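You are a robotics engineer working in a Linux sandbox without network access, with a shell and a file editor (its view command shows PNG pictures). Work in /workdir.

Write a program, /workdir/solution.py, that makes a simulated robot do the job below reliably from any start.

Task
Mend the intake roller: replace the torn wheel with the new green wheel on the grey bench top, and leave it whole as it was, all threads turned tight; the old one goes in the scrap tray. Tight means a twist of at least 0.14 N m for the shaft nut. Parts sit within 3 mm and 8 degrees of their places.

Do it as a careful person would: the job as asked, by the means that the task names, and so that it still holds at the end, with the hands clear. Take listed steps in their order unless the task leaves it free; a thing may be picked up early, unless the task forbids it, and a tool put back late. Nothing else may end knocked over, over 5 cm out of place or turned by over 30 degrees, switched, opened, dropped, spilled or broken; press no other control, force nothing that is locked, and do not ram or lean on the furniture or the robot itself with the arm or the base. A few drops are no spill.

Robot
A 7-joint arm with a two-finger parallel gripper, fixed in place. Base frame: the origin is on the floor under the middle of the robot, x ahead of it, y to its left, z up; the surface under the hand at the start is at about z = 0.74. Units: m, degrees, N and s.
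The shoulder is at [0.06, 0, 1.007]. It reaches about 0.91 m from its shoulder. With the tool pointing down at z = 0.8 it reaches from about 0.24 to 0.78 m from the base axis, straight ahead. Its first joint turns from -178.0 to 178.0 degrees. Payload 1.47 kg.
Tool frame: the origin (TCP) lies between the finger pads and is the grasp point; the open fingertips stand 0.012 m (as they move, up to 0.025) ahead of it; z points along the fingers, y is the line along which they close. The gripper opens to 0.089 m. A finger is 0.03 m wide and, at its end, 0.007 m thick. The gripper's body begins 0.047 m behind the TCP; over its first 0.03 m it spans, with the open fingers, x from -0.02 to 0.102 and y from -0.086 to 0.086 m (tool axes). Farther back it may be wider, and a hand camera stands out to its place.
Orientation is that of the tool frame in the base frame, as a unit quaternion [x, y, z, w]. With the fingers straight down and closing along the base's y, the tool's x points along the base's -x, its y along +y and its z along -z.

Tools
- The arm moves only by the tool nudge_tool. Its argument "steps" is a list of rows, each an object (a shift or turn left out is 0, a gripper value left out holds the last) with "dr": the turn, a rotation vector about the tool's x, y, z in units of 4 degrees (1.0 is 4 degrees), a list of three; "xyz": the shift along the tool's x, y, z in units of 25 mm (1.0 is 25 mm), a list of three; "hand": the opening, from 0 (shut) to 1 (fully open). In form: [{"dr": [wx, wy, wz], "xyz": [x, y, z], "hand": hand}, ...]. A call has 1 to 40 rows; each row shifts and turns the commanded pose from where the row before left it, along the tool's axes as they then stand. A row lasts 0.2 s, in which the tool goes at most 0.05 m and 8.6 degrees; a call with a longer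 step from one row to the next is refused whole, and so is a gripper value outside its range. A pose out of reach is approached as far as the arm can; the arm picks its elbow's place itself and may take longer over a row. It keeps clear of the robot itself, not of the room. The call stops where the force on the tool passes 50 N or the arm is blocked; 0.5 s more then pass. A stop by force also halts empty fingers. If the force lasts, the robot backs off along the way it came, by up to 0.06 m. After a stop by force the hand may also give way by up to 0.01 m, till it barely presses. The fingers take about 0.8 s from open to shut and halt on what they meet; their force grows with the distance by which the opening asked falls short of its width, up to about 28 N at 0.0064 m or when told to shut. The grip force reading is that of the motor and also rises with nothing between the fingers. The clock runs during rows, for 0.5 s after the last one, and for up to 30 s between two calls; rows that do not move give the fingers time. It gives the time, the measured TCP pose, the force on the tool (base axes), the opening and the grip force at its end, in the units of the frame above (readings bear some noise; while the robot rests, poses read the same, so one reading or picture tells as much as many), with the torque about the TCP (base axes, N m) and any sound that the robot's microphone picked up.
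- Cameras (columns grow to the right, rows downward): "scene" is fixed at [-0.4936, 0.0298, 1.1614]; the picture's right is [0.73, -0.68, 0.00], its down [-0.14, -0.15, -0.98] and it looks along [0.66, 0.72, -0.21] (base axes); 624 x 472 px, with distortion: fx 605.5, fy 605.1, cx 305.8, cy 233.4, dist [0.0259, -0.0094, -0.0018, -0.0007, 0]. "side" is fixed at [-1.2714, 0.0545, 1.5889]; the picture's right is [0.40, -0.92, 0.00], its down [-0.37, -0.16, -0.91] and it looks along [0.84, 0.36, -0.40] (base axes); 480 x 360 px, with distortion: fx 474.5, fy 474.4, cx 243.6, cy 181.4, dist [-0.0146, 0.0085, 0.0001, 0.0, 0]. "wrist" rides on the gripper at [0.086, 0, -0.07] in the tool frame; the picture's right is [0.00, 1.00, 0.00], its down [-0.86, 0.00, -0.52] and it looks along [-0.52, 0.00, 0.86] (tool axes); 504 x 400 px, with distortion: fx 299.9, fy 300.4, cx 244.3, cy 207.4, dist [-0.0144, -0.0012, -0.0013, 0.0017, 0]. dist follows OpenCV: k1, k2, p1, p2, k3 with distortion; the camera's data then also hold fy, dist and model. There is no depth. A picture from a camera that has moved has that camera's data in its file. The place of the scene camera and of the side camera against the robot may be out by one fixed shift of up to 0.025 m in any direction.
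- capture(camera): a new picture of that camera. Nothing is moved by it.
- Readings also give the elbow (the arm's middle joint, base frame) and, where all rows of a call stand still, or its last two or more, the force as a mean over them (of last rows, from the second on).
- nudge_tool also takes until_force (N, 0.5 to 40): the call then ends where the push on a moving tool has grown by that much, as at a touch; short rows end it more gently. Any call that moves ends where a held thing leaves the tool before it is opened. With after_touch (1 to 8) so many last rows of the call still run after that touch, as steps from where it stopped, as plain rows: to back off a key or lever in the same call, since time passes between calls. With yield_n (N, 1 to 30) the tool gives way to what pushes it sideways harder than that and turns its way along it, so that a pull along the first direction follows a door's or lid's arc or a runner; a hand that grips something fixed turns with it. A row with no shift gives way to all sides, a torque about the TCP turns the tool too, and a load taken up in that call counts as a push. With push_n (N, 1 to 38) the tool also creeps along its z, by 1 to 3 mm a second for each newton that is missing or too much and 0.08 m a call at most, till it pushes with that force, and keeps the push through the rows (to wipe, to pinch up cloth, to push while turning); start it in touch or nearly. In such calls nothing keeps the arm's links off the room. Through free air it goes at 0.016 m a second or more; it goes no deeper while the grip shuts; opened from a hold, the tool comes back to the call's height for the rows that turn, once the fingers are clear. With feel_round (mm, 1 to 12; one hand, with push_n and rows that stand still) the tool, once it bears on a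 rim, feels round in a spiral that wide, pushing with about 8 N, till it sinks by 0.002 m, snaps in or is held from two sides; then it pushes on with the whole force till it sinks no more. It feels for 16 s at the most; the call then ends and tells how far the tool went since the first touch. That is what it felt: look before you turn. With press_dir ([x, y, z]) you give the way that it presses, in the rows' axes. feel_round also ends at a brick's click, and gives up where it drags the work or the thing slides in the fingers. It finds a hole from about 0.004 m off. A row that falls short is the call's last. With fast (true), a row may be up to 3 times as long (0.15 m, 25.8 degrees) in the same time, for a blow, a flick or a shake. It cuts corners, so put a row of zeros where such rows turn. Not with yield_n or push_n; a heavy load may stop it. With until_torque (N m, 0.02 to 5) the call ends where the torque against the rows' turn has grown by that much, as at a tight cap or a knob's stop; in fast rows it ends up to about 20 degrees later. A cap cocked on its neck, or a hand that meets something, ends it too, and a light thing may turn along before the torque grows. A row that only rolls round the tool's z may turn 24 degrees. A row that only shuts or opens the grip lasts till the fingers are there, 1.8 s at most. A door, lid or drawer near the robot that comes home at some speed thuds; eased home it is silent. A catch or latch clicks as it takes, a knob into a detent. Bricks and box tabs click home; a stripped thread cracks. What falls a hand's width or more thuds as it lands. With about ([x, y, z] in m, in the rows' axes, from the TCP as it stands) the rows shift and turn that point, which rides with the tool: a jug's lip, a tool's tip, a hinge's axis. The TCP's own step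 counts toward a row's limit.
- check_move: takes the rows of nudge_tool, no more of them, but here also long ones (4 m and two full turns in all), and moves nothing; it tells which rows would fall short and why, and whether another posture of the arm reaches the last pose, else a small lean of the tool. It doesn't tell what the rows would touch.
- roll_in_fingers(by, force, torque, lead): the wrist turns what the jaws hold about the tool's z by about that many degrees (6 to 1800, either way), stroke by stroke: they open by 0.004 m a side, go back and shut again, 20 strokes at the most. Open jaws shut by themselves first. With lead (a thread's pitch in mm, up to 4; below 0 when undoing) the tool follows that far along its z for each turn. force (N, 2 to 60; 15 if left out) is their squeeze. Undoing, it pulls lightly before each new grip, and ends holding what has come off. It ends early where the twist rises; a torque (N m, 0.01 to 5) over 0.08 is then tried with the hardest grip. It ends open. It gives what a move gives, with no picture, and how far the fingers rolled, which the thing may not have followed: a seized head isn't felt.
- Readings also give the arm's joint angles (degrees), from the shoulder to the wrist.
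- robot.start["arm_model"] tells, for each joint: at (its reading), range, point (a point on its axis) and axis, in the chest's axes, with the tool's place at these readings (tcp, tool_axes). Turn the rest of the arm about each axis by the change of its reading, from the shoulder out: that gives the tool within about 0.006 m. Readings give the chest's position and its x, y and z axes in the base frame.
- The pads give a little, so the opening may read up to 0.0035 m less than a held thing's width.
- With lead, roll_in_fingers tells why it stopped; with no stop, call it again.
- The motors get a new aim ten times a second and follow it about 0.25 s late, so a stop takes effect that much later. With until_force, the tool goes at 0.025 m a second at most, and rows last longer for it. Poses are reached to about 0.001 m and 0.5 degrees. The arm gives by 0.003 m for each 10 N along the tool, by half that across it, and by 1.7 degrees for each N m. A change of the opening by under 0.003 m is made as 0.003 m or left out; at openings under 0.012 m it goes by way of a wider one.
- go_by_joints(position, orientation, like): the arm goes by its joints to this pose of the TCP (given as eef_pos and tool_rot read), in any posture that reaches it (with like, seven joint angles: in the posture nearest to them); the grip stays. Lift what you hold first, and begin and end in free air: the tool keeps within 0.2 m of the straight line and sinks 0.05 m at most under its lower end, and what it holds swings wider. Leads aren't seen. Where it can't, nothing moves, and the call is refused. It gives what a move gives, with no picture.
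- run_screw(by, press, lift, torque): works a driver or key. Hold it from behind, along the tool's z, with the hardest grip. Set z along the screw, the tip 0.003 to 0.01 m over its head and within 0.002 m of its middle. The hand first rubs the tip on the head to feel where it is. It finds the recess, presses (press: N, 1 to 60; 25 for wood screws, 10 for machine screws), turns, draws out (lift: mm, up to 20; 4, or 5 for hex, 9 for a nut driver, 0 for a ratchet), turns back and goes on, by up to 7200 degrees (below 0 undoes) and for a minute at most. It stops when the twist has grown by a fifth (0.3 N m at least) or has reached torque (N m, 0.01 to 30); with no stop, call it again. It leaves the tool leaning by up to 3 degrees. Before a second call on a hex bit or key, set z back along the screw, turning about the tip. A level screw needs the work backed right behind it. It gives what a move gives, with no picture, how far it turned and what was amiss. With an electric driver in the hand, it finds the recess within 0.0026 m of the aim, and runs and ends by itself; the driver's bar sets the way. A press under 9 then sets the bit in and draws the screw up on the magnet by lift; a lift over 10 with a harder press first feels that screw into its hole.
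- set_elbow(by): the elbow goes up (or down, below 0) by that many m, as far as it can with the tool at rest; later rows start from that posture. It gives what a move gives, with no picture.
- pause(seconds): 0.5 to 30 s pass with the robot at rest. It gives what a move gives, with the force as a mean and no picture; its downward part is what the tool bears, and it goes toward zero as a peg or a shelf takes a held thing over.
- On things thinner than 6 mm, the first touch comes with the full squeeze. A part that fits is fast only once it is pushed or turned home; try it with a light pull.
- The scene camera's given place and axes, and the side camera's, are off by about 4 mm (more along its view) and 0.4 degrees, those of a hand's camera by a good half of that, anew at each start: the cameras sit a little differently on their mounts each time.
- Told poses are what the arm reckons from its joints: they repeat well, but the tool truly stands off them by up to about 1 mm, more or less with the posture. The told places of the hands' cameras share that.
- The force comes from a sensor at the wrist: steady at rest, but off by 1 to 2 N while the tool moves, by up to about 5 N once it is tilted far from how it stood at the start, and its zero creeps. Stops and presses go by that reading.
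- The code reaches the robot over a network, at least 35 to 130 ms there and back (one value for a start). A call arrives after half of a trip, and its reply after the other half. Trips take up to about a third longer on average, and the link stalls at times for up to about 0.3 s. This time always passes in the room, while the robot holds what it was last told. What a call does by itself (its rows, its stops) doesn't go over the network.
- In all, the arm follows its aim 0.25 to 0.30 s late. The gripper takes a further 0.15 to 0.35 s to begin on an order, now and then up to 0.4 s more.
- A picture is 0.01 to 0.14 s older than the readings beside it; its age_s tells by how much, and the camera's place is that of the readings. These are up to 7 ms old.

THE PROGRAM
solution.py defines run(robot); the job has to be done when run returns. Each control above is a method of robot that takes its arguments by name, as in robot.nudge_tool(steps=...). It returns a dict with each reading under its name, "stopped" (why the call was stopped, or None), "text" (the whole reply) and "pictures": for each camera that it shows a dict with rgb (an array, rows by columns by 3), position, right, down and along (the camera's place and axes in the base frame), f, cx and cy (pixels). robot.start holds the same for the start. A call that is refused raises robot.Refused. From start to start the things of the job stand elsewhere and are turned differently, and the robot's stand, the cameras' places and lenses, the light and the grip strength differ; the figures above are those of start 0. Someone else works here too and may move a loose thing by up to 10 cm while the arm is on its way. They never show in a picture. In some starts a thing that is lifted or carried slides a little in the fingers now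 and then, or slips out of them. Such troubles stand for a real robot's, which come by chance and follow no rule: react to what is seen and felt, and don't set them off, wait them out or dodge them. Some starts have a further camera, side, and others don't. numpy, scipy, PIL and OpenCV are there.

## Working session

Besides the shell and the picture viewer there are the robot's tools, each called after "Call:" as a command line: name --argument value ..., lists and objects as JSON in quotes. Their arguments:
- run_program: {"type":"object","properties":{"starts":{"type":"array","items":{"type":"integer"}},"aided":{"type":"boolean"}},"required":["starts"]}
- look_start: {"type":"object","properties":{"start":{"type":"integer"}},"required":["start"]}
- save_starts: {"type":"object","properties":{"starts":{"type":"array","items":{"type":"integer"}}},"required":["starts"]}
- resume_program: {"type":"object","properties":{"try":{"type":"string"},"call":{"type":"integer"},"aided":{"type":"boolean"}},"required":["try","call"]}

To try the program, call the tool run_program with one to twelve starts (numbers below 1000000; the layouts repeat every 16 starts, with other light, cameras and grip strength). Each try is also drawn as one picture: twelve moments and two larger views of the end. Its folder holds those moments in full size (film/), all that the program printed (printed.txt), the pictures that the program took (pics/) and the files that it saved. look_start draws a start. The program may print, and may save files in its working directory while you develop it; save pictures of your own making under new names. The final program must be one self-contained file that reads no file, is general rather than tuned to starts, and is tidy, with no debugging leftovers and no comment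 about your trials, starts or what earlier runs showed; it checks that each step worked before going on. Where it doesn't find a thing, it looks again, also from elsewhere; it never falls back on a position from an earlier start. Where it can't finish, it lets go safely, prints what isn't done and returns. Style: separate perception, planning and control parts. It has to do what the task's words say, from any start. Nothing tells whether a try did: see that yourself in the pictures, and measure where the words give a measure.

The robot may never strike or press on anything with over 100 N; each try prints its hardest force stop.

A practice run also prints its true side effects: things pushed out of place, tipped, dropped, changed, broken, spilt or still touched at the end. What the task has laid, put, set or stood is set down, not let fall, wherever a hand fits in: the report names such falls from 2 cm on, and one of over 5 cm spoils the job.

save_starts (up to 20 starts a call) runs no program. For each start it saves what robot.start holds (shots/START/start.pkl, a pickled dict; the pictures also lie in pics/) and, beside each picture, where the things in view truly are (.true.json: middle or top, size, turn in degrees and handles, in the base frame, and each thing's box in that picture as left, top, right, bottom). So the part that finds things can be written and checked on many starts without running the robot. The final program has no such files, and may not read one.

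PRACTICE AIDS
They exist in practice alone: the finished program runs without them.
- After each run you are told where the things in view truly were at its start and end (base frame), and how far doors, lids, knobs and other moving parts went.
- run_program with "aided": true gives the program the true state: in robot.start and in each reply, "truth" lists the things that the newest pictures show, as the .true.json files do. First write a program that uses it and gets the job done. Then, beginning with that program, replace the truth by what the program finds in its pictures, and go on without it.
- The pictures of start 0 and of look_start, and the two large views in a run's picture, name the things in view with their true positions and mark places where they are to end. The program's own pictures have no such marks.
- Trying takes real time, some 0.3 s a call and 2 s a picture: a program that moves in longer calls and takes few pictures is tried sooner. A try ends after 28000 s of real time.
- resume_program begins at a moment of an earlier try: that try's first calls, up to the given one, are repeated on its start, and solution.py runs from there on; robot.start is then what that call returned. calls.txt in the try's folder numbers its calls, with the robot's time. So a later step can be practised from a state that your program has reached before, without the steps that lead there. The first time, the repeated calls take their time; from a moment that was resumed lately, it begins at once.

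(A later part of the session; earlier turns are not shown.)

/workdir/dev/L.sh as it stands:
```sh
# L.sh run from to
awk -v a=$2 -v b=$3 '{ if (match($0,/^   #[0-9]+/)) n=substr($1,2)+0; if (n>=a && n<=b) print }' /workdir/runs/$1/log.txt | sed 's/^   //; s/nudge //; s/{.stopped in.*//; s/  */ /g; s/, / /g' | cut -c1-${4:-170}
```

View /workdir/start0/pics/000_scene.png

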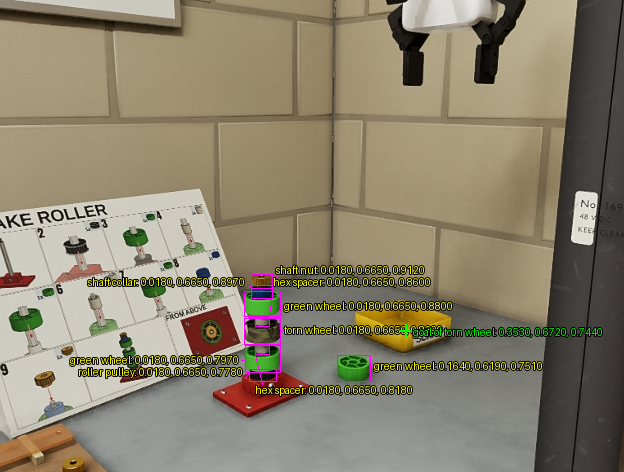

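```bash
cd /workdir && ls runs && sh dev/L.sh 009_start0 150 330 150
```

```text
002_start0
003_start0
004_start0
005_start0
006_start1
006_start13
006_start2
006_start3
006_start4
006_start7
006_start8
006_start9
007_start0
008_start0
008_start13
008_start8
009_start0
009_start13
009_start15
009_start8
010_start13
#150 t260.4 n6 [ 2.9 441.7 819.1] [-0.1 30. ] F [0.3 0.1 0.4] Tz 0.01 op 58.4 0.1 
#151 t261.7 pause n0 [ 3.1 441.5 818.7] [-0. 29.9] F [0.2 0.2 0.2] Tz 0.0 op 58.4 0.1 
 VIEW v18
> confirm top wheel
 rest WHEEL mid [ 1.9 450. 751. ] yaw 62.2 tilt 0.0 s0.60 TRUE green wheel d [-0.1 -0. 0. ] dyaw 0.2 tilt 0
< confirm True
> remove upper spacer
> find upper spacer
> take upper spacer
> draw_off upper spacer
#153 t263.5 n1 [ 3.1 441.5 818.7] [-0. 29.9] F [0.0 0.2 0.3] Tz -0.02 op 36.4 0.1 
#154 t267.1 n6 [ 2.1 441.7 969.5] [-0.3 29.9] F [0.2 -0.1 -0.1] Tz 0.0 op 36.4 0.1 
#155 t269.6 n8 [ 17.7 655.1 969.6] [-0.1 30.8] F [0.4 0.2 0.0] Tz 0.02 op 36.4 0.1 
> close_on upper spacer
#156 t274.8 n22 f5.0 [ 18. 656. 882.6] [-0. 30.9] F [0.4 -0.2 0.0] Tz 0.01 op 36.4 0.2 
#157 t275.7 n1 [ 17.2 655.2 882.9] [-0.1 30.9] F [0.4 0.0 0.3] Tz 0.01 op 36.4 0.0 
#158 t276.6 n1 [ 18.5 654.7 881.7] [-0.1 30.8] F [0.3 0.1 0.5] Tz 0.01 op 36.4 0.1 
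#159 t278.0 n1 [ 18.4 654.6 881.8] [ 0. 30.9] F [0.0 0.0 0.2] Tz 0.02 op 20.8 28.2 
#160 t281.5 n14 f12 [ 18.4 654.5 950.2] [-0.2 30.9] F [0.5 0.3 0.2] Tz 0.02 op 20.8 27.7 
> park upper spacer
#161 t282.4 n1 [ 18.4 654.2 969.5] [-0.1 30.8] F [0.5 0.4 0.1] Tz 0.01 op 20.8 27.6 
#162 t285.6 n12 [ 88.8 328.3 970.3] [-0. 30.8] F [0.7 0.4 0.4] Tz 0.04 op 20.8 27.7 
#163 t286.8 pause n0 [ 88.7 328.4 970.3] [-0.1 30.8] F [0.5 0.1 0.4] Tz 0.03 op 20.8 28.3 
 VIEW v19
> set_down upper spacer
#166 t289.4 n7 [204.8 499.8 971.2] [ 0.1 30.9] F [0.3 0.1 0.2] Tz 0.02 op 20.8 27.6 
#167 t291.1 n5 [204.9 499.3 821.8] [ 0.1 30.8] F [0.3 -0.1 -0.5] Tz 0.02 op 20.8 28.1 
#168 t292.3 pause n0 [205.2 499.8 822.9] [ 0.1 30.8] F [0.0 0.3 0.3] Tz 0.0 op 20.8 27.9 
 VIEW v20
> inspect
 held SPACER mid [208.1 509.7 802. ] yaw -17.9 tilt 0.2 s0.32 slid [ 0.4 -0. -0.6] [ 0.9 0.3 -1.5] TRUE hex spacer d [ 0.1 -0.3 1. ] dyaw 2.1 tilt 0
< inspect True
#170 t294.9 n1 [205. 499.7 821.6] [ 0.1 30.8] F [0.3 -0.2 0.1] Tz 0.02 op 20.8 27.9 
> land
#171 t297.9 n12 f5.0 [205.3 499.5 777. ] [ 0.1 30.8] F [0.1 0.2 -0.1] Tz 0.0 op 20.8 27.8 
#172 t300.2 n9 f3.5 [205.3 499.2 771.8] [ 0.1 30.8] F [0.3 0.0 1.0] Tz 0.02 op 20.8 28.3 row 8: TOUCH 
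#173 t301.3 pause n0 [205.2 499.3 771.8] [ 0.1 30.8] F [0.1 -0.2 0.8] Tz 0.01 op 20.8 28.0 
< land True
> release upper spacer
#174 t302.9 n1 [205.2 499.3 771.8] [ 0.1 30.8] F [0.1 0.0 0.7] Tz 0.01 op 28.8 0.2 
#175 t304.9 n6 [205.4 499.4 822.1] [ 0.1 30.9] F [0.8 0.1 0.4] Tz 0.04 op 28.8 0.0 
#176 t306.0 pause n0 [205.2 499.5 822.1] [ 0.1 30.8] F [0.5 0.2 0.1] Tz 0.03 op 28.8 0.0 
 VIEW v21
> confirm upper spacer
 rest SPACER mid [208.1 509.2 750.1] yaw -15.4 tilt 0.0 s0.66 TRUE hex spacer d [-0.9 0.2 0.1] dyaw 4.6 tilt 0
< confirm True
> scrap middle wheel
> find middle wheel
> take middle wheel
> draw_off middle wheel
#178 t307.9 n1 [205.2 499.5 822.2] [ 0.1 30.8] F [0.7 0.3 0.1] Tz 0.04 op 66.8 0.1 
#179 t309.6 n5 [204.5 499.6 970.2] [ 0. 30.8] F [0.5 0.1 0.1] Tz 0.04 op 66.8 0.0 
#180 t312.1 n9 [ 18.2 657. 969.9] [-0.3 30.5] F [0.6 -0.1 0.4] Tz 0.04 op 66.8 0.0 
> close_on middle wheel
#181 t318.3 n28 f5.0 [ 18.4 654.9 857.7] [-0.3 30.5] F [0.1 0.3 0.3] Tz 0.0 op 66.8 0.1 
#182 t319.8 n1 [ 17.9 654.7 857.7] [-0.3 30.5] F [0.7 0.3 0.4] Tz 0.02 op 50.8 27.9 
#183 t324.3 n19 f12 [ 18.5 654.4 948.5] [-0.2 30.5] F [0.5 0.2 -0.2] Tz 0.03 op 50.8 27.6 
> find tray
#184 t325.3 n1 [ 18.3 653.9 969.5] [-0.3 30.5] F [0.3 0.0 -0.1] Tz 0.01 op 50.8 28.0 
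#185 t328.2 n11 [311.9 578.7 969.8] [ 0.1 30.6] F [0.7 -0.1 0.1] Tz 0.07 op 50.8 27.9 
#186 t329.3 pause n0 [312.3 578.5 969.5] [ 0.1 30.6] F [0.2 0.0 -0.1] Tz 0.02 op 50.8 27.9 
 VIEW v22
> confirm tray
 rest TRAY mid [352.4 671.7 760.5] yaw 84.3 tilt 0.0 s0.70 TRUE scrap tray d [-0.6 -0.3 0.5] dyaw -29.7 tilt 0
< confirm True
> set_down middle wheel
#189 t331.4 n4 [351.7 660.8 969.8] [20.1 30.4] F [0.4 0.0 -0.3] Tz 0.03 op 50.8 28.0 
#190 t333.1 n5 [351.7 660.1 823.8] [20. 30.5] F [0.6 0.3 0.4] Tz 0.03 op 50.8 28.0 
#191 t334.3 pause n0 [351.6 659.9 823.3] [20.1 30.4] F [0.4 0.2 -0.3] Tz 0.03 op 50.8 28.0 
 VIEW v23
> inspect
 held TORN_WHEEL mid [352.2 669.7 804.5] yaw -7.1 tilt 0.3 s0.56 slid [-0.4 0. 0. ] [-0.1 -0.1 0.1] TRUE torn wheel d [ 0.2 -0.3 -0.5] dyaw -0.1 tilt 
< inspect True
#193 t337.7 n1 [351.6 659.9 823.3] [20.1 30.4] F [0.7 -0.1 -0.1] Tz 0.05 op 50.8 28.0 
> land
#194 t341.0 n12 f5.0 [352.1 659.5 778.7] [20.2 30.4] F [0.8 0.5 -0.1] Tz 0.04 op 50.8 27.9 
#195 t343.3 n9 f3.5 [351.7 660. 773.9] [20.1 30.4] F [0.5 -0.8 1.0] Tz 0.05 op 50.8 28.6 row 8: TOUCH 
#196 t344.4 pause n0 [351.7 660. 773.9] [20.1 30.4] F [0.2 -0.2 0.7] Tz 0.03 op 50.8 28.4 
< land True
> release middle wheel
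#197 t345.7 n1 [351.7 660. 773.9] [20.1 30.4] F [0.6 -0.3 0.4] Tz 0.05 op 58.8 0.0 
#198 t347.6 n6 [351.6 659.7 823.8] [20.1 30.4] F [0.3 0.1 0.1] Tz 0.02 op 58.8 0.0 
#199 t348.7 pause n0 [351.6 659.8 823.5] [20.1 30.4] F [0.4 0.3 -0.2] Tz 0.02 op 58.8 0.1 
 VIEW v24
> confirm middle wheel
 rest TORN_WHEEL mid [351.8 669.9 755.4] yaw -7.2 tilt 0.0 s0.44 TRUE torn wheel d [-1.2 -0.1 0.4] dyaw -0.2 tilt 0
< confirm True
> fit new wheel 3
> find new wheel
#201 t351.1 n5 [351.2 659.4 970.4] [20. 30.5] F [0.4 0.3 0.3] Tz 0.01 op 58.8 0.1 
#202 t354.4 n9 [147.6 521. 970.4] [ 0. 31.2] F [0.4 0.1 0.3] Tz 0.03 op 58.8 0.1 
#203 t355.5 pause n0 [147.5 520.9 970.2] [ 0. 31.2] F [0.5 0.3 0.3] Tz 0.03 op 58.8 0.0 
 VIEW v25
> confirm new wheel
 rest WHEEL mid [163.9 619.9 751. ] yaw 167.5 tilt 0.0 s0.56 TRUE green wheel d [-0.1 0.9 0. ] dyaw -0.5 tilt 0
< confirm True
> take new wheel
> pick_up new wheel
#206 t357.9 n1 [147.5 520.9 970.2] [ 0. 31.2] F [0.3 0.1 0.0] Tz 0.02 op 66.8 0.1 
#207 t360.1 n4 [162.1 608.9 969.8] [ 0. 31.2] F [0.3 -0.2 0.4] Tz 0.02 op 66.8 0.0 
#208 t362.1 n6 [161.6 609.2 819.4] [-0. 31.] F [0.4 -0.2 0.2] Tz 0.02 op 66.8 0.1 
#209 t363.3 pause n0 [161.9 609.1 819.9] [-0. 31.2] F [0.1 0.0 0.5] Tz 0.01 op 66.8 0.1 
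 VIEW v26
> confirm new wheel
 rest WHEEL mid [163.6 619.2 750.9] yaw -132.5 tilt 0.0 s0.61 TRUE green wheel d [-0.4 0.2 -0.1] dyaw -0.5 tilt 0
< confirm True
> close_on new wheel
#211 t367.3 n13 f5.0 [161.9 608.2 770.9] [ 0. 31.2] F [0.3 0.0 0.4] Tz 0.02 op 66.8 0.1 
#212 t368.1 n1 [161.8 609.7 770.2] [ 0.1 31.2] F [0.4 0.0 0.2] Tz 0.03 op 66.8 0.1 
#213 t369.6 n1 [161.8 609.6 770.3] [-0. 31.2] F [0.1 -0.1 0.5] Tz 0.01 op 50.8 27.4 
#214 t371.5 n6 [162.4 609.2 819.2] [ 0.1 31.1] F [0.5 0.4 -0.1] Tz 0.03 op 50.8 27.8 
> bring_to_shaft new wheel 3
#215 t373.4 n6 [161.7 608.5 970. ] [-0. 31.1] F [0.1 0.0 0.1] Tz 0.01 op 50.8 27.9 
#216 t375.2 n5 [ 22. 584.4 969.6] [ 0.1 31. ] F [0.3 0.1 -0.6] Tz 0.01 op 50.8 27.2 
#217 t376.4 pause n0 [ 22.2 584.5 969.7] [ 0.2 31. ] F [0.2 0.1 -0.5] Tz 0.0 op 50.8 28.2 
 VIEW v27
> inspect
 held WHEEL mid [ 21.6 593.9 950.2] yaw -119.1 tilt 0.2 s0.62 slid [-0.2 0. -0.1] [ 0. 0.1 -0. ] TRUE green wheel d [-0.4 -0.1 0.2] dyaw -0.1 tilt 0
< inspect True
 refit [-0.3 0.6 0. ]
#220 t380.7 n3 [ 16.8 655.5 970. ] [-0.6 31.3] F [0.6 0.0 -0.5] Tz 0.02 op 50.8 27.9 
#221 t381.7 n1 [ 17. 655.4 954.1] [-0.4 31.3] F [-0.1 -0.3 -0.2] Tz -0.02 op 50.8 28.1 
#222 t383.6 n6 f5.0 [ 17.3 655.5 933.7] [-0.5 31.2] F [0.1 0.3 -0.2] Tz -0.01 op 50.8 27.9 
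> enter_hexagon
#223 t384.5 n1 [ 17.2 655.4 932.8] [-0.6 31.3] F [0.4 0.2 0.0] Tz 0.02 op 50.8 27.8 
#224 t385.3 n1 [ 17.3 655.4 932.9] [-0.5 31.2] F [0.3 0.2 0.1] Tz 0.01 op 50.8 27.4 
#225 t386.2 n1 [ 17.4 656.9 934. ] [-0.4 31.2] F [0.3 0.1 -0.1] Tz 0.02 op 50.8 28.2 
#226 t387.1 n1 [ 17.7 655.5 933.7] [-0.4 31.3] F [0.1 0.1 0.2] Tz -0.01 op 50.8 27.4 
#227 t389.7 n8 f7 [ 17.6 655.4 928.4] [-0.5 31.1] F [1.0 -1.4 -0.2] Tz 0.02 op 50.8 27.6 row 8: TOUCH 
#228 t390.8 pause n0 [ 17.5 656.2 929.5] [-0.4 31.3] F [0.6 0.0 0.2] Tz 0.02 op 50.8 28.0 
#229 t392.6 n5 f7 [ 17.7 655.2 928.3] [-0.6 30.9] F [0.5 0.2 0.0] Tz 0.02 op 50.8 28.0 row 5: TOUCH 
#230 t393.7 pause n0 [ 17.5 655.4 928.5] [-0.6 30.9] F [0.8 0.0 -0.3] Tz 0.04 op 50.8 28.5 
#231 t394.6 n1 [ 17.7 656.8 933.8] [-0.6 30.9] F [0.6 0.2 -0.4] Tz 0.03 op 50.8 27.8 
#232 t395.4 n1 [ 16.7 655.8 933.4] [-0.7 30.9] F [0.6 0.2 -0.4] Tz 0.04 op 50.8 27.6 
#233 t396.3 n1 [ 18.2 656.1 934.6] [-0.6 30.9] F [0.1 0.1 -0.1] Tz 0.0 op 50.8 27.7 
#234 t397.2 n1 [ 16.5 656.1 933.3] [-0.8 31. ] F [0.5 -0.2 0.2] Tz 0.03 op 50.8 28.1 
#235 t398.0 n1 [ 18.2 656.1 933.3] [-0.6 30.9] F [0.6 0.0 0.1] Tz 0.03 op 50.8 27.7 
#236 t400.4 n8 f7 [ 18.1 656.2 929.6] [-0.6 30.9] F [0.8 -0.7 0.3] Tz 0.06 op 50.8 28.2 row 8: TOUCH 
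#237 t401.6 pause n0 [ 18.1 656.3 929.6] [-0.6 30.9] F [0.4 -0.2 -0.1] Tz 0.03 op 50.8 28.2 
#238 t403.6 n5 f7 [ 17.6 655.6 928.8] [-0.7 31.3] F [0.8 -1.1 0.4] Tz 0.04 op 50.8 27.7 row 5: TOUCH 
#239 t404.7 pause n0 [ 17.7 655.8 929. ] [-0.7 31.2] F [0.8 -0.5 0.1] Tz 0.04 op 50.8 27.4 
#240 t405.7 n1 [ 18.6 656.1 933. ] [ 1.4 31.2] F [0.5 -0.2 -0.2] Tz 0.02 op 50.8 27.5 
#241 t408.2 n8 f7 [ 18.5 656.1 929.3] [ 1.4 31.2] F [0.2 -0.8 0.1] Tz 0.01 op 50.8 27.8 row 8: TOUCH 
#242 t409.4 pause n0 [ 18.6 656.2 929.5] [ 1.5 31.2] F [-0.1 -0.3 -0.1] Tz -0.01 op 50.8 28.5 
#243 t411.2 n5 f7 [ 18.4 656.1 929.3] [ 1.4 31.2] F [0.3 -0.7 0.3] Tz 0.01 op 50.8 27.6 row 5: TOUCH 
#244 t412.3 pause n0 [ 18.4 656.1 929.3] [ 1.4 31.2] F [0.3 -0.7 0.1] Tz 0.0 op 50.8 27.6 
#245 t413.4 n1 [ 17. 655.8 933.2] [-2.3 30.9] F [0.0 0.6 -0.3] Tz -0.01 op 50.8 27.4 
#246 t414.2 n1 [ 16. 656.4 934. ] [-2.4 30.9] F [0.2 0.0 -0.2] Tz 0.0 op 50.8 27.9 
#247 t415.1 n1 [ 17.1 655.8 933.7] [-2.3 30.9] F [0.3 -0.3 -0.3] Tz 0.01 op 50.8 27.7 
#248 t416.0 n1 [ 17. 655.8 933.8] [-2.3 30.9] F [-0.1 -0.3 -0.5] Tz -0.03 op 50.8 27.5 
#249 t416.8 n1 [ 16.3 656.7 933.8] [-2.4 30.9] F [-0.2 0.0 -0.3] Tz -0.03 op 50.8 27.8 
#250 t419.3 n8 f7 [ 16.5 656.2 930. ] [-2.4 30.8] F [0.5 -0.9 -0.1] Tz -0.01 op 50.8 28.2 row 8: TOUCH 
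#251 t420.4 pause n0 [ 16.3 656.5 930.4] [-2.4 30.9] F [0.4 -0.4 0.0] Tz -0.01 op 50.8 28.4 
#252 t422.3 n6 f7 [ 16.2 656. 930. ] [-2.9 31.2] F [0.6 -1.1 0.7] Tz 0.01 op 50.8 28.3 row 6: TOUCH 
#253 t423.4 pause n0 [ 16.2 656.3 930.2] [-3. 31.2] F [0.4 -0.6 0.2] Tz 0.01 op 50.8 27.4 
#254 t424.3 n1 [ 17.2 657.1 932.8] [-2.4 31.2] F [0.0 -0.1 -0.2] Tz -0.01 op 50.8 28.2 
#255 t425.2 n1 [ 17.4 656.9 933.9] [-2.4 31.2] F [0.0 0.0 -0.5] Tz -0.01 op 50.8 27.8 
#256 t427.6 n8 f7 [ 17.5 656.4 929.5] [-2.4 31.1] F [0.4 -0.7 0.4] Tz 0.01 op 50.8 28.0 row 8: TOUCH 
#257 t428.7 pause n0 [ 17.5 656.5 929.6] [-2.4 31.2] F [0.4 -0.8 0.0] Tz 0.0 op 50.8 27.6 
#258 t430.4 n5 f7 [ 17.4 656.1 929.3] [-2.4 31.1] F [0.5 -1.0 0.6] Tz 0.02 op 50.8 27.8 row 5: TOUCH 
#259 t431.5 pause n0 [ 17.5 656.4 929.6] [-2.4 31.2] F [0.6 -0.6 0.4] Tz 0.03 op 50.8 27.9 
#260 t433.2 n1 [ 17.5 655.5 932.8] [ 1.2 30.8] F [0.0 0.0 -0.2] Tz -0.02 op 50.8 27.9 
#261 t435.5 n8 f7 [ 18. 655.5 928. ] [ 1.2 30.8] F [-0.1 0.3 0.2] Tz -0.02 op 50.8 27.9 row 8: TOUCH 
#262 t436.7 pause n0 [ 17.9 655.5 928.5] [ 1.2 30.8] F [-0.3 0.1 0.3] Tz -0.04 op 50.8 27.8 
#263 t438.2 n4 f7 [ 18. 655.5 924. ] [ 1.2 31.1] F [0.6 0.4 -0.2] Tz 0.02 op 50.8 27.5 
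< enter_hexagon True
#264 t441.3 n13 f10 [ 17.5 655.3 879.4] [ 0.1 31.1] F [1.2 -1.4 0.9] Tz 0.0 op 50.8 28.0 row 12: TOUCH 
#265 t442.4 pause n0 [ 17.6 655.5 879.1] [ 0.1 30.9] F [1.2 -3.3 0.6] Tz -0.01 op 50.8 27.6 
#266 t443.9 n4 f10 [ 17.9 655.4 863.2] [-0.9 30.9] F [0.7 -4.9 1.3] Tz 0.01 op 50.8 27.8 
> land
#267 t444.8 n1 f5.0 [ 17.9 655.4 863.1] [-0.7 30.9] F [0.7 -4.2 1.2] Tz 0.02 op 50.8 28.2 
#268 t446.2 n9 f3.5 [ 17.9 655.4 862.8] [-0.7 30.9] F [0.9 -4.5 1.5] Tz 0.02 op 50.8 27.9 row 4: TOUCH 
#269 t447.4 pause n0 [ 17.9 655.4 862.7] [-0.7 30.9] F [0.8 -4.4 1.1] Tz 0.03 op 50.8 27.8 
#270 t448.7 n8 f3.5 [ 17.9 655.5 862.6] [-0.8 31. ] F [-0.1 -2.9 1.1] Tz 0.02 op 50.8 28.1 row 4: TOUCH 
#271 t449.9 pause n0 [ 17.9 655.5 862.5] [-0.7 30.9] F [0.7 -4.6 1.7] Tz 0.03 op 50.8 28.2 
< land True
> release new wheel
#272 t451.6 n1 [ 17.9 655.5 862.5] [-0.8 31.1] F [0.1 0.0 0.1] Tz 0.0 op 58.8 0.2 
#273 t453.4 n6 [ 17.4 656.7 912.6] [-0.9 31.1] F [0.3 0.4 -0.2] Tz 0.02 op 58.8 0.0 
> fit upper spacer 4
> find upper spacer
#274 t454.6 n2 [ 17.6 656.6 970.3] [-0.9 31. ] F [0.0 0.2 0.1] Tz -0.01 op 58.8 0.1 
#275 t457.4 n10 [179.9 414.2 968.7] [-0.1 31.6] F [0.3 0.3 0.2] Tz 0.02 op 58.8 0.0 
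#276 t458.6 pause n0 [179.7 414.5 968.6] [-0.1 31.6] F [0.4 0.3 0.1] Tz 0.03 op 58.8 0.0 
 VIEW v28
> confirm upper spacer
 rest SPACER mid [208.3 509.9 750.1] yaw 40.4 tilt 0.0 s0.58 TRUE hex spacer d [-0.7 0.9 0.1] dyaw 0.4 tilt 0
< confirm True
> take upper spacer
> pick_up upper spacer
#279 t460.7 n1 [179.7 414.5 968.6] [-0.1 31.6] F [0.3 0.4 0.1] Tz 0.03 op 36.8 0.1 
#280 t462.2 n4 [205.7 501.4 968.7] [-0.1 31.4] F [0.2 0.0 0.4] Tz 0.02 op 36.8 0.1 
#281 t463.8 n5 [205.4 502.2 820.7] [ 0. 31.5] F [0.4 0.7 0.6] Tz 0.01 op 36.8 0.0 
#282 t465.0 pause n0 [205.5 501.9 820.7] [ 0. 31.5] F [0.3 0.0 0.2] Tz 0.02 op 36.8 0.0 
 VIEW v29
> confirm upper spacer
 rest SPACER mid [208.2 509. 750.1] yaw 42.1 tilt 0.0 s0.65 TRUE hex spacer d [-0.8 0. 0.1] dyaw 2.1 tilt 0
< confirm True
> close_on upper spacer
#284 t468.7 n13 f5.0 [205. 501.3 771.6] [-0. 31.5] F [0.2 -0.1 0.3] Tz 0.02 op 36.8 0.1 
#285 t469.6 n1 [205. 499.9 771.9] [ 0. 31.4] F [0.1 0.3 0.2] Tz 0.0 op 36.8 0.0 
#286 t470.9 n1 [205. 500. 771.9] [ 0. 31.4] F [0.2 0.3 0.5] Tz 0.01 op 20.8 27.6 
#287 t472.7 n6 [205.6 500. 822.1] [ 0.1 31.5] F [0.4 0.4 0.0] Tz 0.02 op 20.8 27.6 
> bring_to_shaft upper spacer 4
#288 t474.4 n5 [205.1 499.3 970.2] [ 0. 31.5] F [0.5 0.3 0.5] Tz 0.03 op 20.8 28.0 
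#289 t476.5 n7 [ 22.8 585.3 970.3] [-0. 31.3] F [0.9 0.3 0.5] Tz 0.04 op 20.8 27.9 
#290 t477.6 pause n0 [ 22.9 585. 970.2] [-0. 31.4] F [0.7 0.5 0.4] Tz 0.04 op 20.8 27.7 
 VIEW v30
> inspect
 held SPACER mid [ 22.4 594.3 948. ] yaw 62.2 tilt 0.4 s0.32 slid [-0.4 0. 0.2] [ 0.2 0.2 -0.3] TRUE hex spacer d [-0.6 -0.7 0. ] dyaw 2.2 tilt 0
< inspect True
 refit [-0.3 0.3 0. ]
#293 t480.9 n3 [ 16.9 655.7 971.1] [-2. 31.3] F [0.1 0.4 0.3] Tz 0.0 op 20.8 28.0 
#294 t481.8 n1 [ 17.5 656.2 957.1] [-2. 31.5] F [0.3 0.2 0.1] Tz 0.01 op 20.8 27.6 
#295 t484.4 n6 f5.0 [ 17.8 656.9 937.6] [-2. 31.4] F [-0.1 0.1 0.3] Tz -0.02 op 20.8 27.7 
> enter_hexagon
#296 t485.3 n1 [ 17.7 656.9 936.6] [-2. 31.5] F [0.1 0.0 0.2] Tz -0.01 op 20.8 27.6 
#297 t486.2 n1 [ 16.9 655.8 936.3] [-2.1 31.5] F [0.3 0.2 0.0] Tz 0.01 op 20.8 27.6 
#298 t487.1 n1 [ 17.9 655.2 935.4] [-2. 31.5] F [0.2 0.3 0.4] Tz 0.0 op 20.8 27.6 
#299 t487.9 n1 [ 17.1 656. 935.2] [-2.1 31.4] F [0.5 0.0 0.3] Tz 0.02 op 20.8 27.4 
#300 t490.4 n8 f7 [ 17.3 656. 930.9] [-2.1 31.4] F [0.3 -0.5 0.7] Tz 0.0 op 20.8 28.2 row 8: TOUCH 
#301 t491.6 pause n0 [ 17.3 656. 930.9] [-2.1 31.4] F [0.6 -0.4 0.5] Tz 0.02 op 20.8 28.0 
#302 t493.6 n5 f7 [ 17.4 655.8 930.7] [-2.1 31.4] F [0.7 -0.5 1.0] Tz 0.03 op 20.8 27.4 row 5: TOUCH 
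#303 t494.7 pause n0 [ 17.4 655.9 930.8] [-2.1 31.4] F [0.7 -0.1 0.6] Tz 0.03 op 20.8 27.9 
#304 t495.6 n1 [ 17.6 656. 935.2] [-2.1 31.1] F [0.1 0.0 0.2] Tz -0.01 op 20.8 28.6 
#305 t498.2 n8 f7 [ 17.7 655.8 930.7] [-1.9 31. ] F [0.4 -0.5 0.5] Tz 0.0 op 20.8 28.2 row 8: TOUCH 
#306 t499.3 pause n0 [ 17.5 656.1 931. ] [-2. 31.1] F [0.4 0.0 0.2] Tz 0.02 op 20.8 28.1 
#307 t501.2 n5 f7 [ 17.8 655.5 930. ] [-2.5 31. ] F [0.7 -0.4 -0.2] Tz 0.03 op 20.8 28.0 row 5: TOUCH 
#308 t502.3 pause n0 [ 17.7 656.2 931.1] [-2.5 31.2] F [0.6 0.2 0.0] Tz 0.03 op 20.8 27.9 
#309 t503.4 n1 [ 18.2 655.7 935.4] [ 0.2 31.1] F [0.3 0.3 0.2] Tz 0.01 op 20.8 28.3 
#310 t505.9 n8 f7 [ 17.9 655.6 930. ] [ 0.2 30.9] F [0.6 -0.3 -0.3] Tz 0.04 op 20.8 27.9 row 8: TOUCH 
#311 t507.0 pause n0 [ 18. 656.2 930.6] [ 0.1 31.1] F [0.7 -0.1 0.0] Tz 0.05 op 20.8 27.9 
#312 t508.5 n4 f7 [ 18.1 655.2 925.8] [ 0.1 31.1] F [0.4 0.4 0.0] Tz 0.03 op 20.8 28.4 
< enter_hexagon True
#313 t510.7 n8 f10 [ 18. 655.4 887. ] [-2. 31.1] F [0.3 0.1 0.2] Tz 0.03 op 20.8 27.5 
> land
#314 t511.6 n1 f5.0 [ 17.8 655.3 886.9] [-2. 31.1] F [0.3 0.1 0.1] Tz 0.02 op 20.8 27.6 
#315 t514.0 n9 f3.5 [ 17.7 655.3 882.1] [-2. 31.1] F [0.3 0.1 0.9] Tz 0.01 op 20.8 27.7 row 9: TOUCH 
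#316 t515.1 pause n0 [ 17.7 655.3 882.1] [-2. 31.1] F [0.5 0.1 1.0] Tz 0.03 op 20.8 27.3 
< land True
> release upper spacer
#317 t516.4 n1 [ 17.7 655.3 882.1] [-2. 31.1] F [0.4 0.2 0.3] Tz 0.02 op 28.8 0.1 
#318 t518.3 n6 [ 17.5 655.5 931.8] [-2. 31.1] F [0.7 0.2 -0.2] Tz 0.03 op 28.8 0.1 
> fit top wheel 5
> find top wheel
#319 t519.3 n2 [ 17.7 654.6 969.4] [-2. 31.1] F [0.8 -0.2 -0.1] Tz 0.05 op 28.8 0.0 
#320 t522.2 n11 [ 14.6 350.2 969.3] [-0.4 31.4] F [0.6 0.1 0.0] Tz 0.02 op 28.8 0.1 
#321 t523.3 pause n0 [ 14.5 351.1 969.8] [-0.5 31.2] F [0.5 0.4 -0.2] Tz 0.03 op 28.8 0.0 
 VIEW v31
> confirm top wheel
 rest WHEEL mid [ 2.1 450.8 750.9] yaw 62.4 tilt 0.0 s0.54 TRUE green wheel d [ 0.1 0.8 -0.1] dyaw 0.4 tilt 0
< confirm True
> take top wheel
> pick_up top wheel
#324 t525.8 n1 [ 14.6 351. 969.8] [-0.4 31.2] F [0.3 0.5 -0.2] Tz 0.02 op 66.8 0.1 
#325 t527.3 n4 [ 3.2 441. 970.2] [-0.3 31.1] F [0.6 0.2 0.1] Tz 0.04 op 66.8 0.0 
#326 t529.1 n6 [ 2.6 440.6 819. ] [-0.3 31.1] F [0.8 -0.2 -1.0] Tz 0.04 op 66.8 0.0 
#327 t530.3 pause n0 [ 2.6 441. 819.4] [-0.4 31.1] F [0.3 0.1 -0.1] Tz 0.01 op 66.8 0.1 
 VIEW v32
> confirm top wheel
 rest WHEEL mid [ 1.8 449.9 750.9] yaw 62.1 tilt 0.0 s0.62 TRUE green wheel d [-0.2 -0.1 -0.1] dyaw 0.1 tilt 0
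< confirm True
> close_on top wheel
#329 t534.1 n13 f5.0 [ 2.3 440. 770.1] [-0.5 31.1] F [0.7 0.1 0.0] Tz 0.04 op 66.8 0.0 
#330 t535.0 n1 [ 3.2 440.5 769.9] [-0.4 31.1] F [0.3 -0.1 -0.2] Tz 0.01 op 66.8 0.1 
```

```bash
cd /workdir && grep -v "pause\|VIEW\|inspect" runs/010_start13/log.txt | sed 's/^   //; s/nudge //; s/  */ /g; s/, / /g' | cut -c1-420 | head -60
```

```text
===== (0 0) 0 round
#2 t368.6 n1 [ 379.6 -545.3 952.7] [21.9 30.9] F [-0.6 -0.3 -0.8] Tz 0.04 op 50.4 27.9 
#3 t370.5 n6 f5.0 [ 379.5 -546.4 932.6] [22. 30.9] F [-0.3 -0.1 -0.8] Tz 0.01 op 50.4 28.1 
#4 t392.0 n2 [ 379.6 -547.2 857.3] [20.8 30.7] F [-1.7 -1.0 1.2] Tz 0.01 op 50.4 27.6 row 2: it sank and bears again or is held from two sides {'the tool went since the first touch': [0.0004 -0.0001 0.0001]}
TEXT stopped in row 2: it sank and bears again or is held from two sides; the commanded pose is now the measured one | stopped in row 2: it sank and bears again or is held from two sides; the commanded pose is now the measured one
part [ 0.1 -0.7 88. ]
#6 t397.6 n20 f25 [ 381. -548.6 953.2] [20.8 30.7] F [-0.4 -0.1 -1.1] Tz 0.01 op 50.4 28.0 
#7 t398.4 n1 [ 380.7 -548.4 969.3] [20.8 30.6] F [-0.6 -0.2 -1.0] Tz 0.01 op 50.4 28.0 
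#8 t399.7 n3 [ 348. -484.5 969.5] [ 0.3 31.3] F [-0.4 -0.1 -0.8] Tz 0.01 op 50.4 27.8 
 held WHEEL mid [ 352.6 -493.2 950.6] yaw 143.7 tilt 0.4 s0.64 slid [-0.2 -0.1 0.1] [ 0.1 -0.1 -0.2] TRUE green wheel d [-0.4 -0.2 -0.4] dyaw -0.3 tilt 0
===== (1.5 0) 0 round
#11 t404.1 n4 [ 382.2 -548.1 953.7] [21.9 31. ] F [-0.5 -0.1 -0.8] Tz 0.02 op 50.4 27.2 
#12 t405.9 n6 f5.0 [ 382.2 -547.9 932.2] [21.8 30.9] F [-0.5 0.0 -1.0] Tz 0.01 op 50.4 27.8 
#13 t406.7 n1 [ 381.8 -546.5 932. ] [21.7 30.9] F [-0.6 -0.1 -0.8] Tz 0.02 op 50.4 28.2 
#14 t407.5 n1 [ 380.3 -547.1 932. ] [21.9 30.9] F [-0.2 -0.1 -0.8] Tz 0.01 op 50.4 27.6 
#15 t408.3 n1 [ 380.7 -546.7 932.9] [21.7 30.9] F [-0.9 -0.5 -1.0] Tz 0.05 op 50.4 27.8 
#16 t415.7 n2 [ 379.3 -547.5 857.3] [22.3 31.1] F [-0.3 -0.1 0.3] Tz 0.03 op 50.4 27.6 row 2: it sank and bears again or is held from two sides {'the tool went since the first touch': [-0.0017 -0.0007 -0.0714]}
TEXT stopped in row 2: it sank and bears again or is held from two sides; the commanded pose is now the measured one | stopped in row 2: it sank and bears again or is held from two sides; the commanded pose is now the measured one
part [ 0. -0.8 87.9]
#18 t421.4 n20 f25 [ 379.4 -547.8 952.9] [22.4 31.1] F [-0.4 -0.6 -0.8] Tz 0.04 op 50.4 28.0 
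#19 t422.4 n1 [ 379.8 -548.2 970.2] [22.3 31.1] F [-0.5 -0.2 -0.7] Tz 0.02 op 50.4 27.5 
#20 t423.8 n4 [ 346.2 -483.7 969.1] [ 0.2 31.1] F [-0.5 -0.1 -0.8] Tz 0.02 op 50.4 27.6 
 held WHEEL mid [ 351.7 -492.2 950.2] yaw 143.5 tilt 0.5 s0.64 slid [-0.1 -0. -0. ] [-0. -0. 0.] TRUE green wheel d [-0.3 -0.2 -0.8] dyaw -0.5 tilt 0
===== (0 -1.5) 2 round
#23 t428.3 n4 [ 379.3 -549.3 953.7] [24. 31.2] F [-0.4 -0.2 -0.3] Tz 0.02 op 50.4 28.4 
#24 t430.1 n6 f5.0 [ 379.7 -548.3 931.8] [23.8 31. ] F [-0.5 -0.5 -0.5] Tz 0.04 op 50.4 27.3 
#25 t431.0 n1 [ 378.8 -549.4 932.8] [23.9 31.1] F [-0.6 -0.3 -0.5] Tz 0.03 op 50.4 27.7 
#26 t431.8 n1 [ 379.6 -548.4 932.4] [23.8 31. ] F [-0.6 -0.2 -0.6] Tz 0.03 op 50.4 27.6 
#27 t442.8 n2 [ 379.3 -547.7 857.3] [24. 31.4] F [-0.9 0.8 5.3] Tz 0.0 op 50.4 28.0 {'the tool went since the first touch': [-0.0003 0.0006 -0.0711]}
TEXT None | 
part [ 0.3 -0.8 87.9]
#29 t448.4 n20 f25 [ 378.8 -546.6 948.7] [23.8 31. ] F [-0.5 -0.1 -0.9] Tz 0.01 op 50.4 27.8 
#30 t449.3 n1 [ 378.5 -546.8 964.2] [23.8 30.9] F [-0.5 -0.2 -1.1] Tz 0.02 op 50.4 28.0 
#31 t450.8 n4 [ 346.4 -483.1 965.3] [-0. 30.6] F [-0.3 -0.5 -0.7] Tz 0.03 op 50.4 28.4 
 held WHEEL mid [ 350.7 -491. 946. ] yaw 143.0 tilt 0.4 s0.64 slid [-0.1 0. -0. ] [-0. -0.1 0. ] TRUE green wheel d [-0.3 -0. -1. ] dyaw 0.0 tilt 0
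===== (0 0) 5 round
#34 t455.4 n4 [ 378.8 -546.6 948.6] [27. 30.8] F [-0.1 0.1 -0.4] Tz -0.01 op 50.4 28.3 
#35 t457.2 n6 f5.0 [ 378.5 -547.5 929. ] [27. 31.] F [-0.1 -0.5 1.4] Tz 0.01 op 50.4 27.5 
#36 t458.0 n1 [ 378.6 -547.3 929.2] [26.9 30.8] F [-0.2 -2.4 -0.3] Tz -0.02 op 50.4 28.1 
#37 t458.8 n1 [ 379.5 -547.1 932.6] [27. 30.8] F [-0.3 -0.1 -1.0] Tz 0.01 op 50.4 27.9 
#38 t459.6 n1 [ 379.3 -547.3 932.6] [27. 30.8] F [-0.5 -0.1 -0.8] Tz 0.01 op 50.4 27.9 
#39 t467.2 n2 [ 379.1 -547.5 911.9] [25.7 31.9] F [0.1 -0.9 0.3] Tz -0.02 op 50.4 28.1 row 2: it sank and bears again or is held from two sides {'the tool went since the first touch': [0.0 0.0006 -0.016]}
TEXT stopped in row 2: it sank and bears again or is held from two sides; the commanded pose is now the measured one | stopped in row 2: it sank and bears again or is held from two sides; the commanded pose is now the measured one
part [ 0.3 -0.6 142.6]
#41 t470.7 n9 f25 [ 378.9 -547.6 953.3] [25.8 32. ] F [-0.4 0.0 -0.7] Tz 0.0 op 50.4 27.6 
#42 t471.5 n1 [ 378.9 -547.5 968.5] [25.8 31.9] F [-0.5 -0.1 -0.6] Tz 0.02 op 50.4 28.1 
#43 t473.0 n4 [ 346. -482.8 968.7] [-0.2 31.1] F [-0.4 -0.1 -0.9] Tz 0.02 op 50.4 28.2 
 held WHEEL mid [ 350.7 -491.3 949.8] yaw 143.0 tilt 0.4 s0.64 slid [-0.1 -0. 0. ] [-0. -0.1 0. ] TRUE green wheel d [-0.3 0.7 -0.2] dyaw -0.0 tilt 0
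===== (0 -1.2) 0 yield
#46 t477.6 n4 [ 380.3 -547.4 952.7] [22.1 31.5] F [-0.3 -0.1 -0.6] Tz 0.02 op 50.4 28.0 
#47 t479.4 n6 f5.0 [ 379.3 -547.7 931.8] [21.9 31.6] F [-0.6 -0.2 -0.8] Tz 0.02 op 50.4 27.8 
#48 t481.8 n36 f15 [ 379.4 -547.5 926.9] [22.1 31.8] F [-0.4 0.2 -1.2] Tz 0.01 op 50.4 27.3 row 10: TOUCH 
TEXT stopped in row 10: the force on the tool changed by as much as was asked; the commanded pose now lies on the row's line as far along as the tool got | stopped in row 10: the force on the tool changed by as much as was asked; the commanded pose now lies on the row's line as far along as the tool got
part [ 0.2 -0.9 157.5]
#50 t484.7 n6 f25 [ 379.3 -547.6 954.6] [22.1 31.9] F [-0.6 0.1 -1.1] Tz 0.01 op 50.4 27.8 
#51 t485.5 n1 [ 379.4 -547.4 970.4] [22. 31.9] F [-0.6 -0.2 -1.0] Tz 0.02 op 50.4 27.7 
#52 t486.9 n4 [ 346.4 -483.3 969.9] [ 0.1 31.4] F [-0.4 0.2 -1.1] Tz 0.0 op 50.4 28.6 
 held WHEEL mid [ 351.3 -491.8 951.4] yaw 143.3 tilt 0.2 s0.64 slid [-0.1 0. -0. ] [ 0. -0. -0.] TRUE green wheel d [-0.7 0.2 -0.6] dyaw -0.7 tilt 0
===== (0 1.2) 3 wiggle
#55 t491.7 n4 [ 379.2 -546.8 954.2] [25.2 31.2] F [-0.5 -0.2 -0.8] Tz 0.02 op 50.4 28.1 
```

```bash
cd /workdir && sh dev/L.sh 009_start0 420 600 130 | grep -v "^[<>]" | head -120
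```

```text
#420 t658.0 n1 [117.3 511.5 766.6] [-0.3 0.1] F [0.1 0.0 -0.4] Tz 0.0 op 43.6 0.1 
#421 t658.8 n1 [117.8 511.1 768. ] [-0.2 0.1] F [0.4 -0.1 0.1] Tz 0.0 op 43.6 0.0 
#422 t660.1 n1 [118.7 511.6 768. ] [-0.1 0.1] F [0.4 0.0 0.3] Tz 0.0 op 27.6 28.0 
#423 t662.0 n6 [118.3 511. 817. ] [-0.1 -0.2] F [0.6 0.1 -0.7] Tz -0.01 op 27.6 28.1 
#424 t663.8 n6 [118.8 511. 970.4] [ 0.1 -0.3] F [0.3 0.1 -0.6] Tz 0.0 op 27.6 28.1 
#425 t665.5 n5 [ 23.6 584.6 971.5] [-0.3 30.8] F [0.6 -0.1 -0.4] Tz 0.02 op 27.6 28.1 
#426 t666.7 pause n0 [ 23.8 584.5 971.2] [-0.2 30.8] F [0.6 -0.1 -0.4] Tz 0.03 op 27.6 27.7 
 VIEW v40
 held NUT mid [ 23.2 594.6 952.8] yaw 128.6 tilt 30.4 s0.43 slid [-0.6 0. 0.6] [-0. -0.4 0. ] TRUE shaft nut d [-0.8 -0.4 -1.2] dy
#428 t672.0 n20 [ 18.7 664.6 971.3] [125.2 0.7] F [0.2 -0.4 -0.1] Tz -0.01 op 27.6 27.9 
#429 t672.9 n1 [ 18.3 664.7 957.5] [124.9 0.7] F [0.8 -0.2 -0.3] Tz -0.01 op 27.6 27.7 
#430 t674.1 n3 f5.0 [ 18.6 664.6 947.1] [125. 0.7] F [0.4 0.0 -0.4] Tz -0.01 op 27.6 28.1 
#431 t675.0 n1 [ 16.7 664.4 947.1] [124.8 0.7] F [0.6 -0.2 -1.0] Tz -0.01 op 27.6 28.6 
#432 t677.2 n13 f3.5 [ 17.3 664.7 942. ] [124.9 0.7] F [0.5 0.4 -0.5] Tz 0.0 op 27.6 28.0 row 8: TOUCH 
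#433 t678.4 pause n0 [ 17.2 664.6 942.2] [124.9 0.7] F [0.2 0.0 -0.3] Tz 0.0 op 27.6 27.9 
#434 t687.1 n40 [ 16.3 664.5 942.4] [-125. 0.7] F [0.0 0.3 0.1] Tz -0.01 op 28.0 28.2 
#435 t688.7 n5 f4 [ 16.9 663.5 947.2] [-125. 0.8] F [0.0 0.4 -0.6] Tz 0.0 op 28.0 27.7 
!! Trying to screw the nut on tight: the nut has not caught its thread.
#436 t689.7 n1 [ 17.1 664.1 971.9] [-125.1 0.7] F [0.5 -0.1 0.1] Tz 0.0 op 28.0 28.0 
#437 t694.4 n20 [ 22.7 584.2 970.4] [ 0.1 31.1] F [0.8 -0.1 -0.6] Tz 0.03 op 28.0 27.4 
#438 t695.6 pause n0 [ 22.6 584.5 970.4] [-0.1 31.1] F [0.6 0.1 -0.6] Tz 0.03 op 28.0 27.6 
 VIEW v41
 held NUT mid [ 22. 594. 952.2] yaw 128.7 tilt 30.0 s0.43 slid [-0.5 0. -0.5] [-0. -0.6 0. ] TRUE shaft nut d [-0. -1. -0.8] dyaw 
#440 t700.7 n20 [ 16.1 663.5 971.1] [125. 1.] F [0.6 -0.5 0.1] Tz 0.01 op 28.0 27.6 
#441 t701.7 n1 [ 16. 663.1 957.3] [124.9 1. ] F [0.6 0.2 -0.7] Tz 0.0 op 28.0 27.4 
#442 t703.1 n3 f5.0 [ 16.4 663. 947.4] [124.9 1. ] F [0.3 0.0 -0.7] Tz 0.0 op 28.0 27.8 
#443 t704.0 n1 [ 16.5 664.4 946.2] [124.9 1. ] F [0.3 -0.1 -0.5] Tz 0.0 op 28.0 27.9 
#444 t706.5 n13 f3.5 [ 17.4 664.9 939.9] [125. 1.] F [1.2 1.0 -0.3] Tz 0.0 op 28.0 27.8 row 9: TOUCH 
#445 t707.6 pause n0 [ 17.4 664.9 939.9] [125. 1.] F [1.3 1.1 -0.1] Tz -0.03 op 28.0 27.9 
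#446 t716.3 n40 [ 17.6 664.7 938.7] [-125. 1.] F [1.5 3.8 -1.7] Tz 0.03 op 28.0 27.8 
#447 t717.9 n5 f4 [ 17.6 664.7 938.7] [-125.1 1. ] F [1.6 3.5 -0.7] Tz 0.01 op 28.0 27.8 row 5: TOUCH 
#448 t719.1 pause n0 [ 17.7 664.7 938.7] [-125. 1.] F [1.6 3.3 -0.4] Tz 0.01 op 28.0 27.9 
#449 t720.4 n1 [ 17.3 664.2 938.6] [-125. 1.] F [0.6 -0.2 0.1] Tz 0.01 op 37.6 0.0 
#450 t723.6 n13 [ 16.8 664.1 938.3] [125.4 0.2] F [0.8 0.1 0.0] Tz 0.0 op 37.6 0.0 
#451 t724.5 n1 f5.0 [ 16. 664.2 940. ] [125.1 -0.2] F [0.2 0.3 0.5] Tz 0.0 op 37.6 0.1 
#452 t725.4 n1 [ 17. 664.8 939.1] [125.1 -0.2] F [0.6 -0.1 0.1] Tz 0.0 op 37.6 0.1 
#453 t726.6 n1 [ 17.2 664.6 939.4] [125.1 -0.2] F [0.6 -0.6 0.3] Tz 0.0 op 27.6 28.1 
#454 t730.7 n13 t0.1 [ 17.8 664.7 938.3] [-124.7 -0.1] F [0.8 -1.2 0.1] Tz 0.03 op 27.6 27.7 
#455 t732.0 n1 [ 17.8 664.7 938.3] [-124.7 -0.1] F [0.5 0.0 -0.2] Tz 0.01 op 38.0 0.1 
#456 t735.2 n13 [ 17.9 664.9 937.9] [125.3 -0.1] F [0.4 -0.1 0.0] Tz 0.0 op 38.0 0.1 
#457 t736.2 n1 f5.0 [ 17.3 664.6 938.7] [125.1 -0.1] F [0.9 0.0 0.1] Tz 0.01 op 38.0 0.0 
#458 t737.6 n1 [ 17.2 664.8 938.6] [125.1 -0.1] F [-0.1 1.1 0.4] Tz 0.0 op 28.0 28.0 
#459 t741.2 n13 t0.1 [ 17.8 664.7 937.8] [-124.8 -0. ] F [0.3 -1.3 0.2] Tz 0.0 op 28.0 28.0 
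#460 t742.5 n1 [ 17.8 664.7 937.8] [-124.8 -0. ] F [0.6 -0.5 -0.2] Tz 0.0 op 38.0 0.1 
#461 t745.9 n13 [ 17.6 665.1 936.7] [125. -0.] F [0.1 -0.3 -0.2] Tz -0.01 op 38.0 0.1 
#462 t746.8 n1 f5.0 [ 17.7 665.1 937.1] [124.9 -0. ] F [-0.1 0.1 -0.5] Tz 0.0 op 38.0 0.0 
#463 t748.2 n1 [ 17.6 665.2 937.1] [124.9 -0. ] F [0.0 0.5 -0.4] Tz 0.0 op 28.0 28.0 
#464 t752.3 n13 t0.1 [ 17.1 665.1 936.3] [-124.8 0. ] F [0.0 0.1 -0.1] Tz -0.02 op 28.0 27.9 
#465 t753.6 n1 [ 17. 665.2 936.3] [-124.8 0. ] F [0.5 0.0 0.3] Tz 0.01 op 37.6 0.0 
#466 t757.0 n13 [ 17.5 664.8 936.1] [125.2 -0.1] F [0.5 0.1 -0.1] Tz 0.0 op 37.6 0.0 
#467 t757.8 n1 f5.0 [ 17.5 664.9 936.3] [125.1 -0.1] F [0.4 0.3 0.2] Tz 0.0 op 37.6 0.0 
#468 t759.1 n1 [ 17.4 665. 936.3] [125.1 -0.1] F [-0.1 1.0 0.3] Tz 0.01 op 27.6 27.9 
#469 t762.4 n13 t0.1 [ 17.4 665. 935.2] [-125. -0.1] F [-0.2 -0.9 -0.1] Tz -0.02 op 27.6 27.9 
#470 t763.6 n1 [ 17.5 665.1 935.2] [-125. -0.] F [0.5 -0.2 -0.1] Tz 0.0 op 37.6 0.1 
#471 t767.0 n13 [ 16.8 665. 934.5] [125.2 0. ] F [0.5 -0.1 -0.2] Tz -0.01 op 37.6 0.0 
#472 t767.9 n1 f5.0 [ 17.2 665. 934.9] [125. 0.] F [0.5 0.1 0.0] Tz -0.01 op 37.6 0.0 
#473 t769.4 n1 [ 17.3 664.9 935. ] [125. 0.1] F [0.8 -0.7 -0.1] Tz -0.01 op 28.0 28.2 
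#474 t774.4 n13 t0.1 [ 17.5 665.2 933.8] [-125. 0.2] F [0.4 -0.8 0.2] Tz 0.03 op 28.0 28.0 
#475 t775.7 n1 [ 17.5 665.2 933.9] [-125. 0.2] F [0.1 0.1 0.3] Tz 0.0 op 37.6 0.0 
#476 t779.3 n13 [ 17.1 665. 933.3] [125.3 0.1] F [0.4 0.4 0.3] Tz -0.01 op 37.6 0.1 
#477 t780.2 n1 f5.0 [ 17.6 665. 933.7] [125.1 0.1] F [0.3 0.1 0.3] Tz 0.0 op 37.6 0.0 
#478 t781.5 n1 [ 17.4 665.2 933.8] [125.1 0.1] F [-0.3 0.9 0.1] Tz -0.01 op 28.0 28.0 
#479 t786.0 n13 t0.1 [ 17.5 665. 932.9] [-125.1 0.1] F [0.8 -0.8 0.1] Tz -0.03 op 28.0 28.0 
#480 t787.3 n1 [ 17.5 665.1 932.9] [-125. 0.1] F [0.6 -0.1 0.1] Tz 0.0 op 37.6 0.2 
#481 t790.5 n13 [ 17.7 664.5 932.1] [125.3 -0.1] F [-0.3 0.2 0.2] Tz -0.01 op 37.6 0.0 
#482 t791.4 n1 f5.0 [ 17.7 664.6 931.8] [125. -0.1] F [0.1 0.1 0.4] Tz 0.0 op 37.6 0.1 
#483 t792.3 n1 [ 16.9 665.4 934.2] [124.9 -0.1] F [0.3 0.3 0.2] Tz 0.0 op 37.6 0.0 
#484 t793.1 n1 [ 18. 664.3 932.8] [125. -0.1] F [0.7 0.1 0.4] Tz 0.0 op 37.6 0.1 
#485 t794.0 n1 [ 17.2 665.3 934. ] [125. -0.1] F [0.1 0.1 0.0] Tz 0.0 op 37.6 0.2 
#486 t795.3 n1 [ 17.4 665. 933.9] [125. -0.1] F [0.5 -0.8 0.1] Tz 0.0 op 27.6 28.0 
#487 t798.7 n13 t0.1 [ 17.7 664.9 932.9] [-125. 0.1] F [0.9 -3.8 1.0] Tz 0.03 op 27.6 27.9 
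#488 t800.0 n1 [ 17.8 665. 932.9] [-125. 0.1] F [0.1 0.1 0.5] Tz 0.0 op 38.0 0.1 
#489 t803.3 n13 [ 16.8 664.6 932.6] [125.4 0. ] F [0.3 0.1 0.1] Tz 0.01 op 38.0 0.0 
#490 t804.1 n1 f5.0 [ 17.4 665.3 934.3] [125.1 -0.1] F [0.0 0.5 -0.1] Tz 0.0 op 38.0 0.0 
#491 t805.6 n1 [ 17.7 665.1 934.4] [125.2 -0.1] F [0.2 -0.4 0.4] Tz 0.0 op 28.0 28.2 
#492 t808.5 n13 t0.1 [ 17.6 665. 933.8] [-22.6 -0.3] F [0.0 0.0 0.3] Tz -0.2 op 27.6 27.9 row 9: the torque grew by the amount ask
#493 t809.7 pause n0 [ 17.6 665. 933.8] [-22.6 -0.3] F [0.2 0.4 0.1] Tz -0.18 op 27.6 27.4 
#494 t811.1 n1 [ 17.7 664.9 933.8] [-22.4 -0.1] F [0.0 0.3 0.4] Tz 0.0 op 38.0 0.0 
#495 t812.3 n3 [ 17.5 665. 933.8] [30.6 -0. ] F [0.3 0.2 0.5] Tz 0.01 op 38.0 0.1 
#496 t813.2 n1 f5.0 [ 17.7 665.1 934.8] [30.4 -0. ] F [0.5 0.1 0.0] Tz 0.0 op 38.0 0.0 
#497 t814.0 n1 [ 17.3 664.9 933.6] [30.4 -0. ] F [0.3 0.7 0.0] Tz 0.0 op 38.0 0.0 
#498 t815.5 n1 [ 17.6 665. 933.5] [30.4 -0. ] F [0.9 1.4 0.1] Tz 0.0 op 28.0 27.6 
#499 t816.6 n2 [ 17.5 665. 933.5] [28.7 0.1] F [1.5 3.1 0.0] Tz 0.22 op 28.0 28.4 
#500 t817.7 n2 [ 17.6 664.9 933.5] [26.8 0.3] F [1.4 3.7 0.1] Tz 0.24 op 28.0 28.1 
#501 t818.8 n2 [ 17.8 664.4 933.5] [24.8 0.3] F [1.5 2.8 0.1] Tz 0.22 op 28.0 27.4 
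#502 t820.0 n1 [ 17.4 664.7 933.4] [24.1 0.3] F [0.6 0.5 -0.1] Tz 0.0 op 36.0 0.1 
#503 t821.9 n6 [ 17.2 664.7 982.6] [24.2 0.5] F [0.5 0.6 0.0] Tz 0.0 op 36.0 0.1 
#504 t824.5 n6 [ 26.2 535.3 999.6] [ 0.5 31.2] F [0.2 0.5 0.0] Tz 0.01 op 36.0 0.1 
#505 t825.7 pause n0 [ 26.2 535.3 999.5] [ 0.5 31.2] F [0.2 0.3 -0.1] Tz 0.01 op 36.0 0.0 
 VIEW v42
!! The roller is mended.
```

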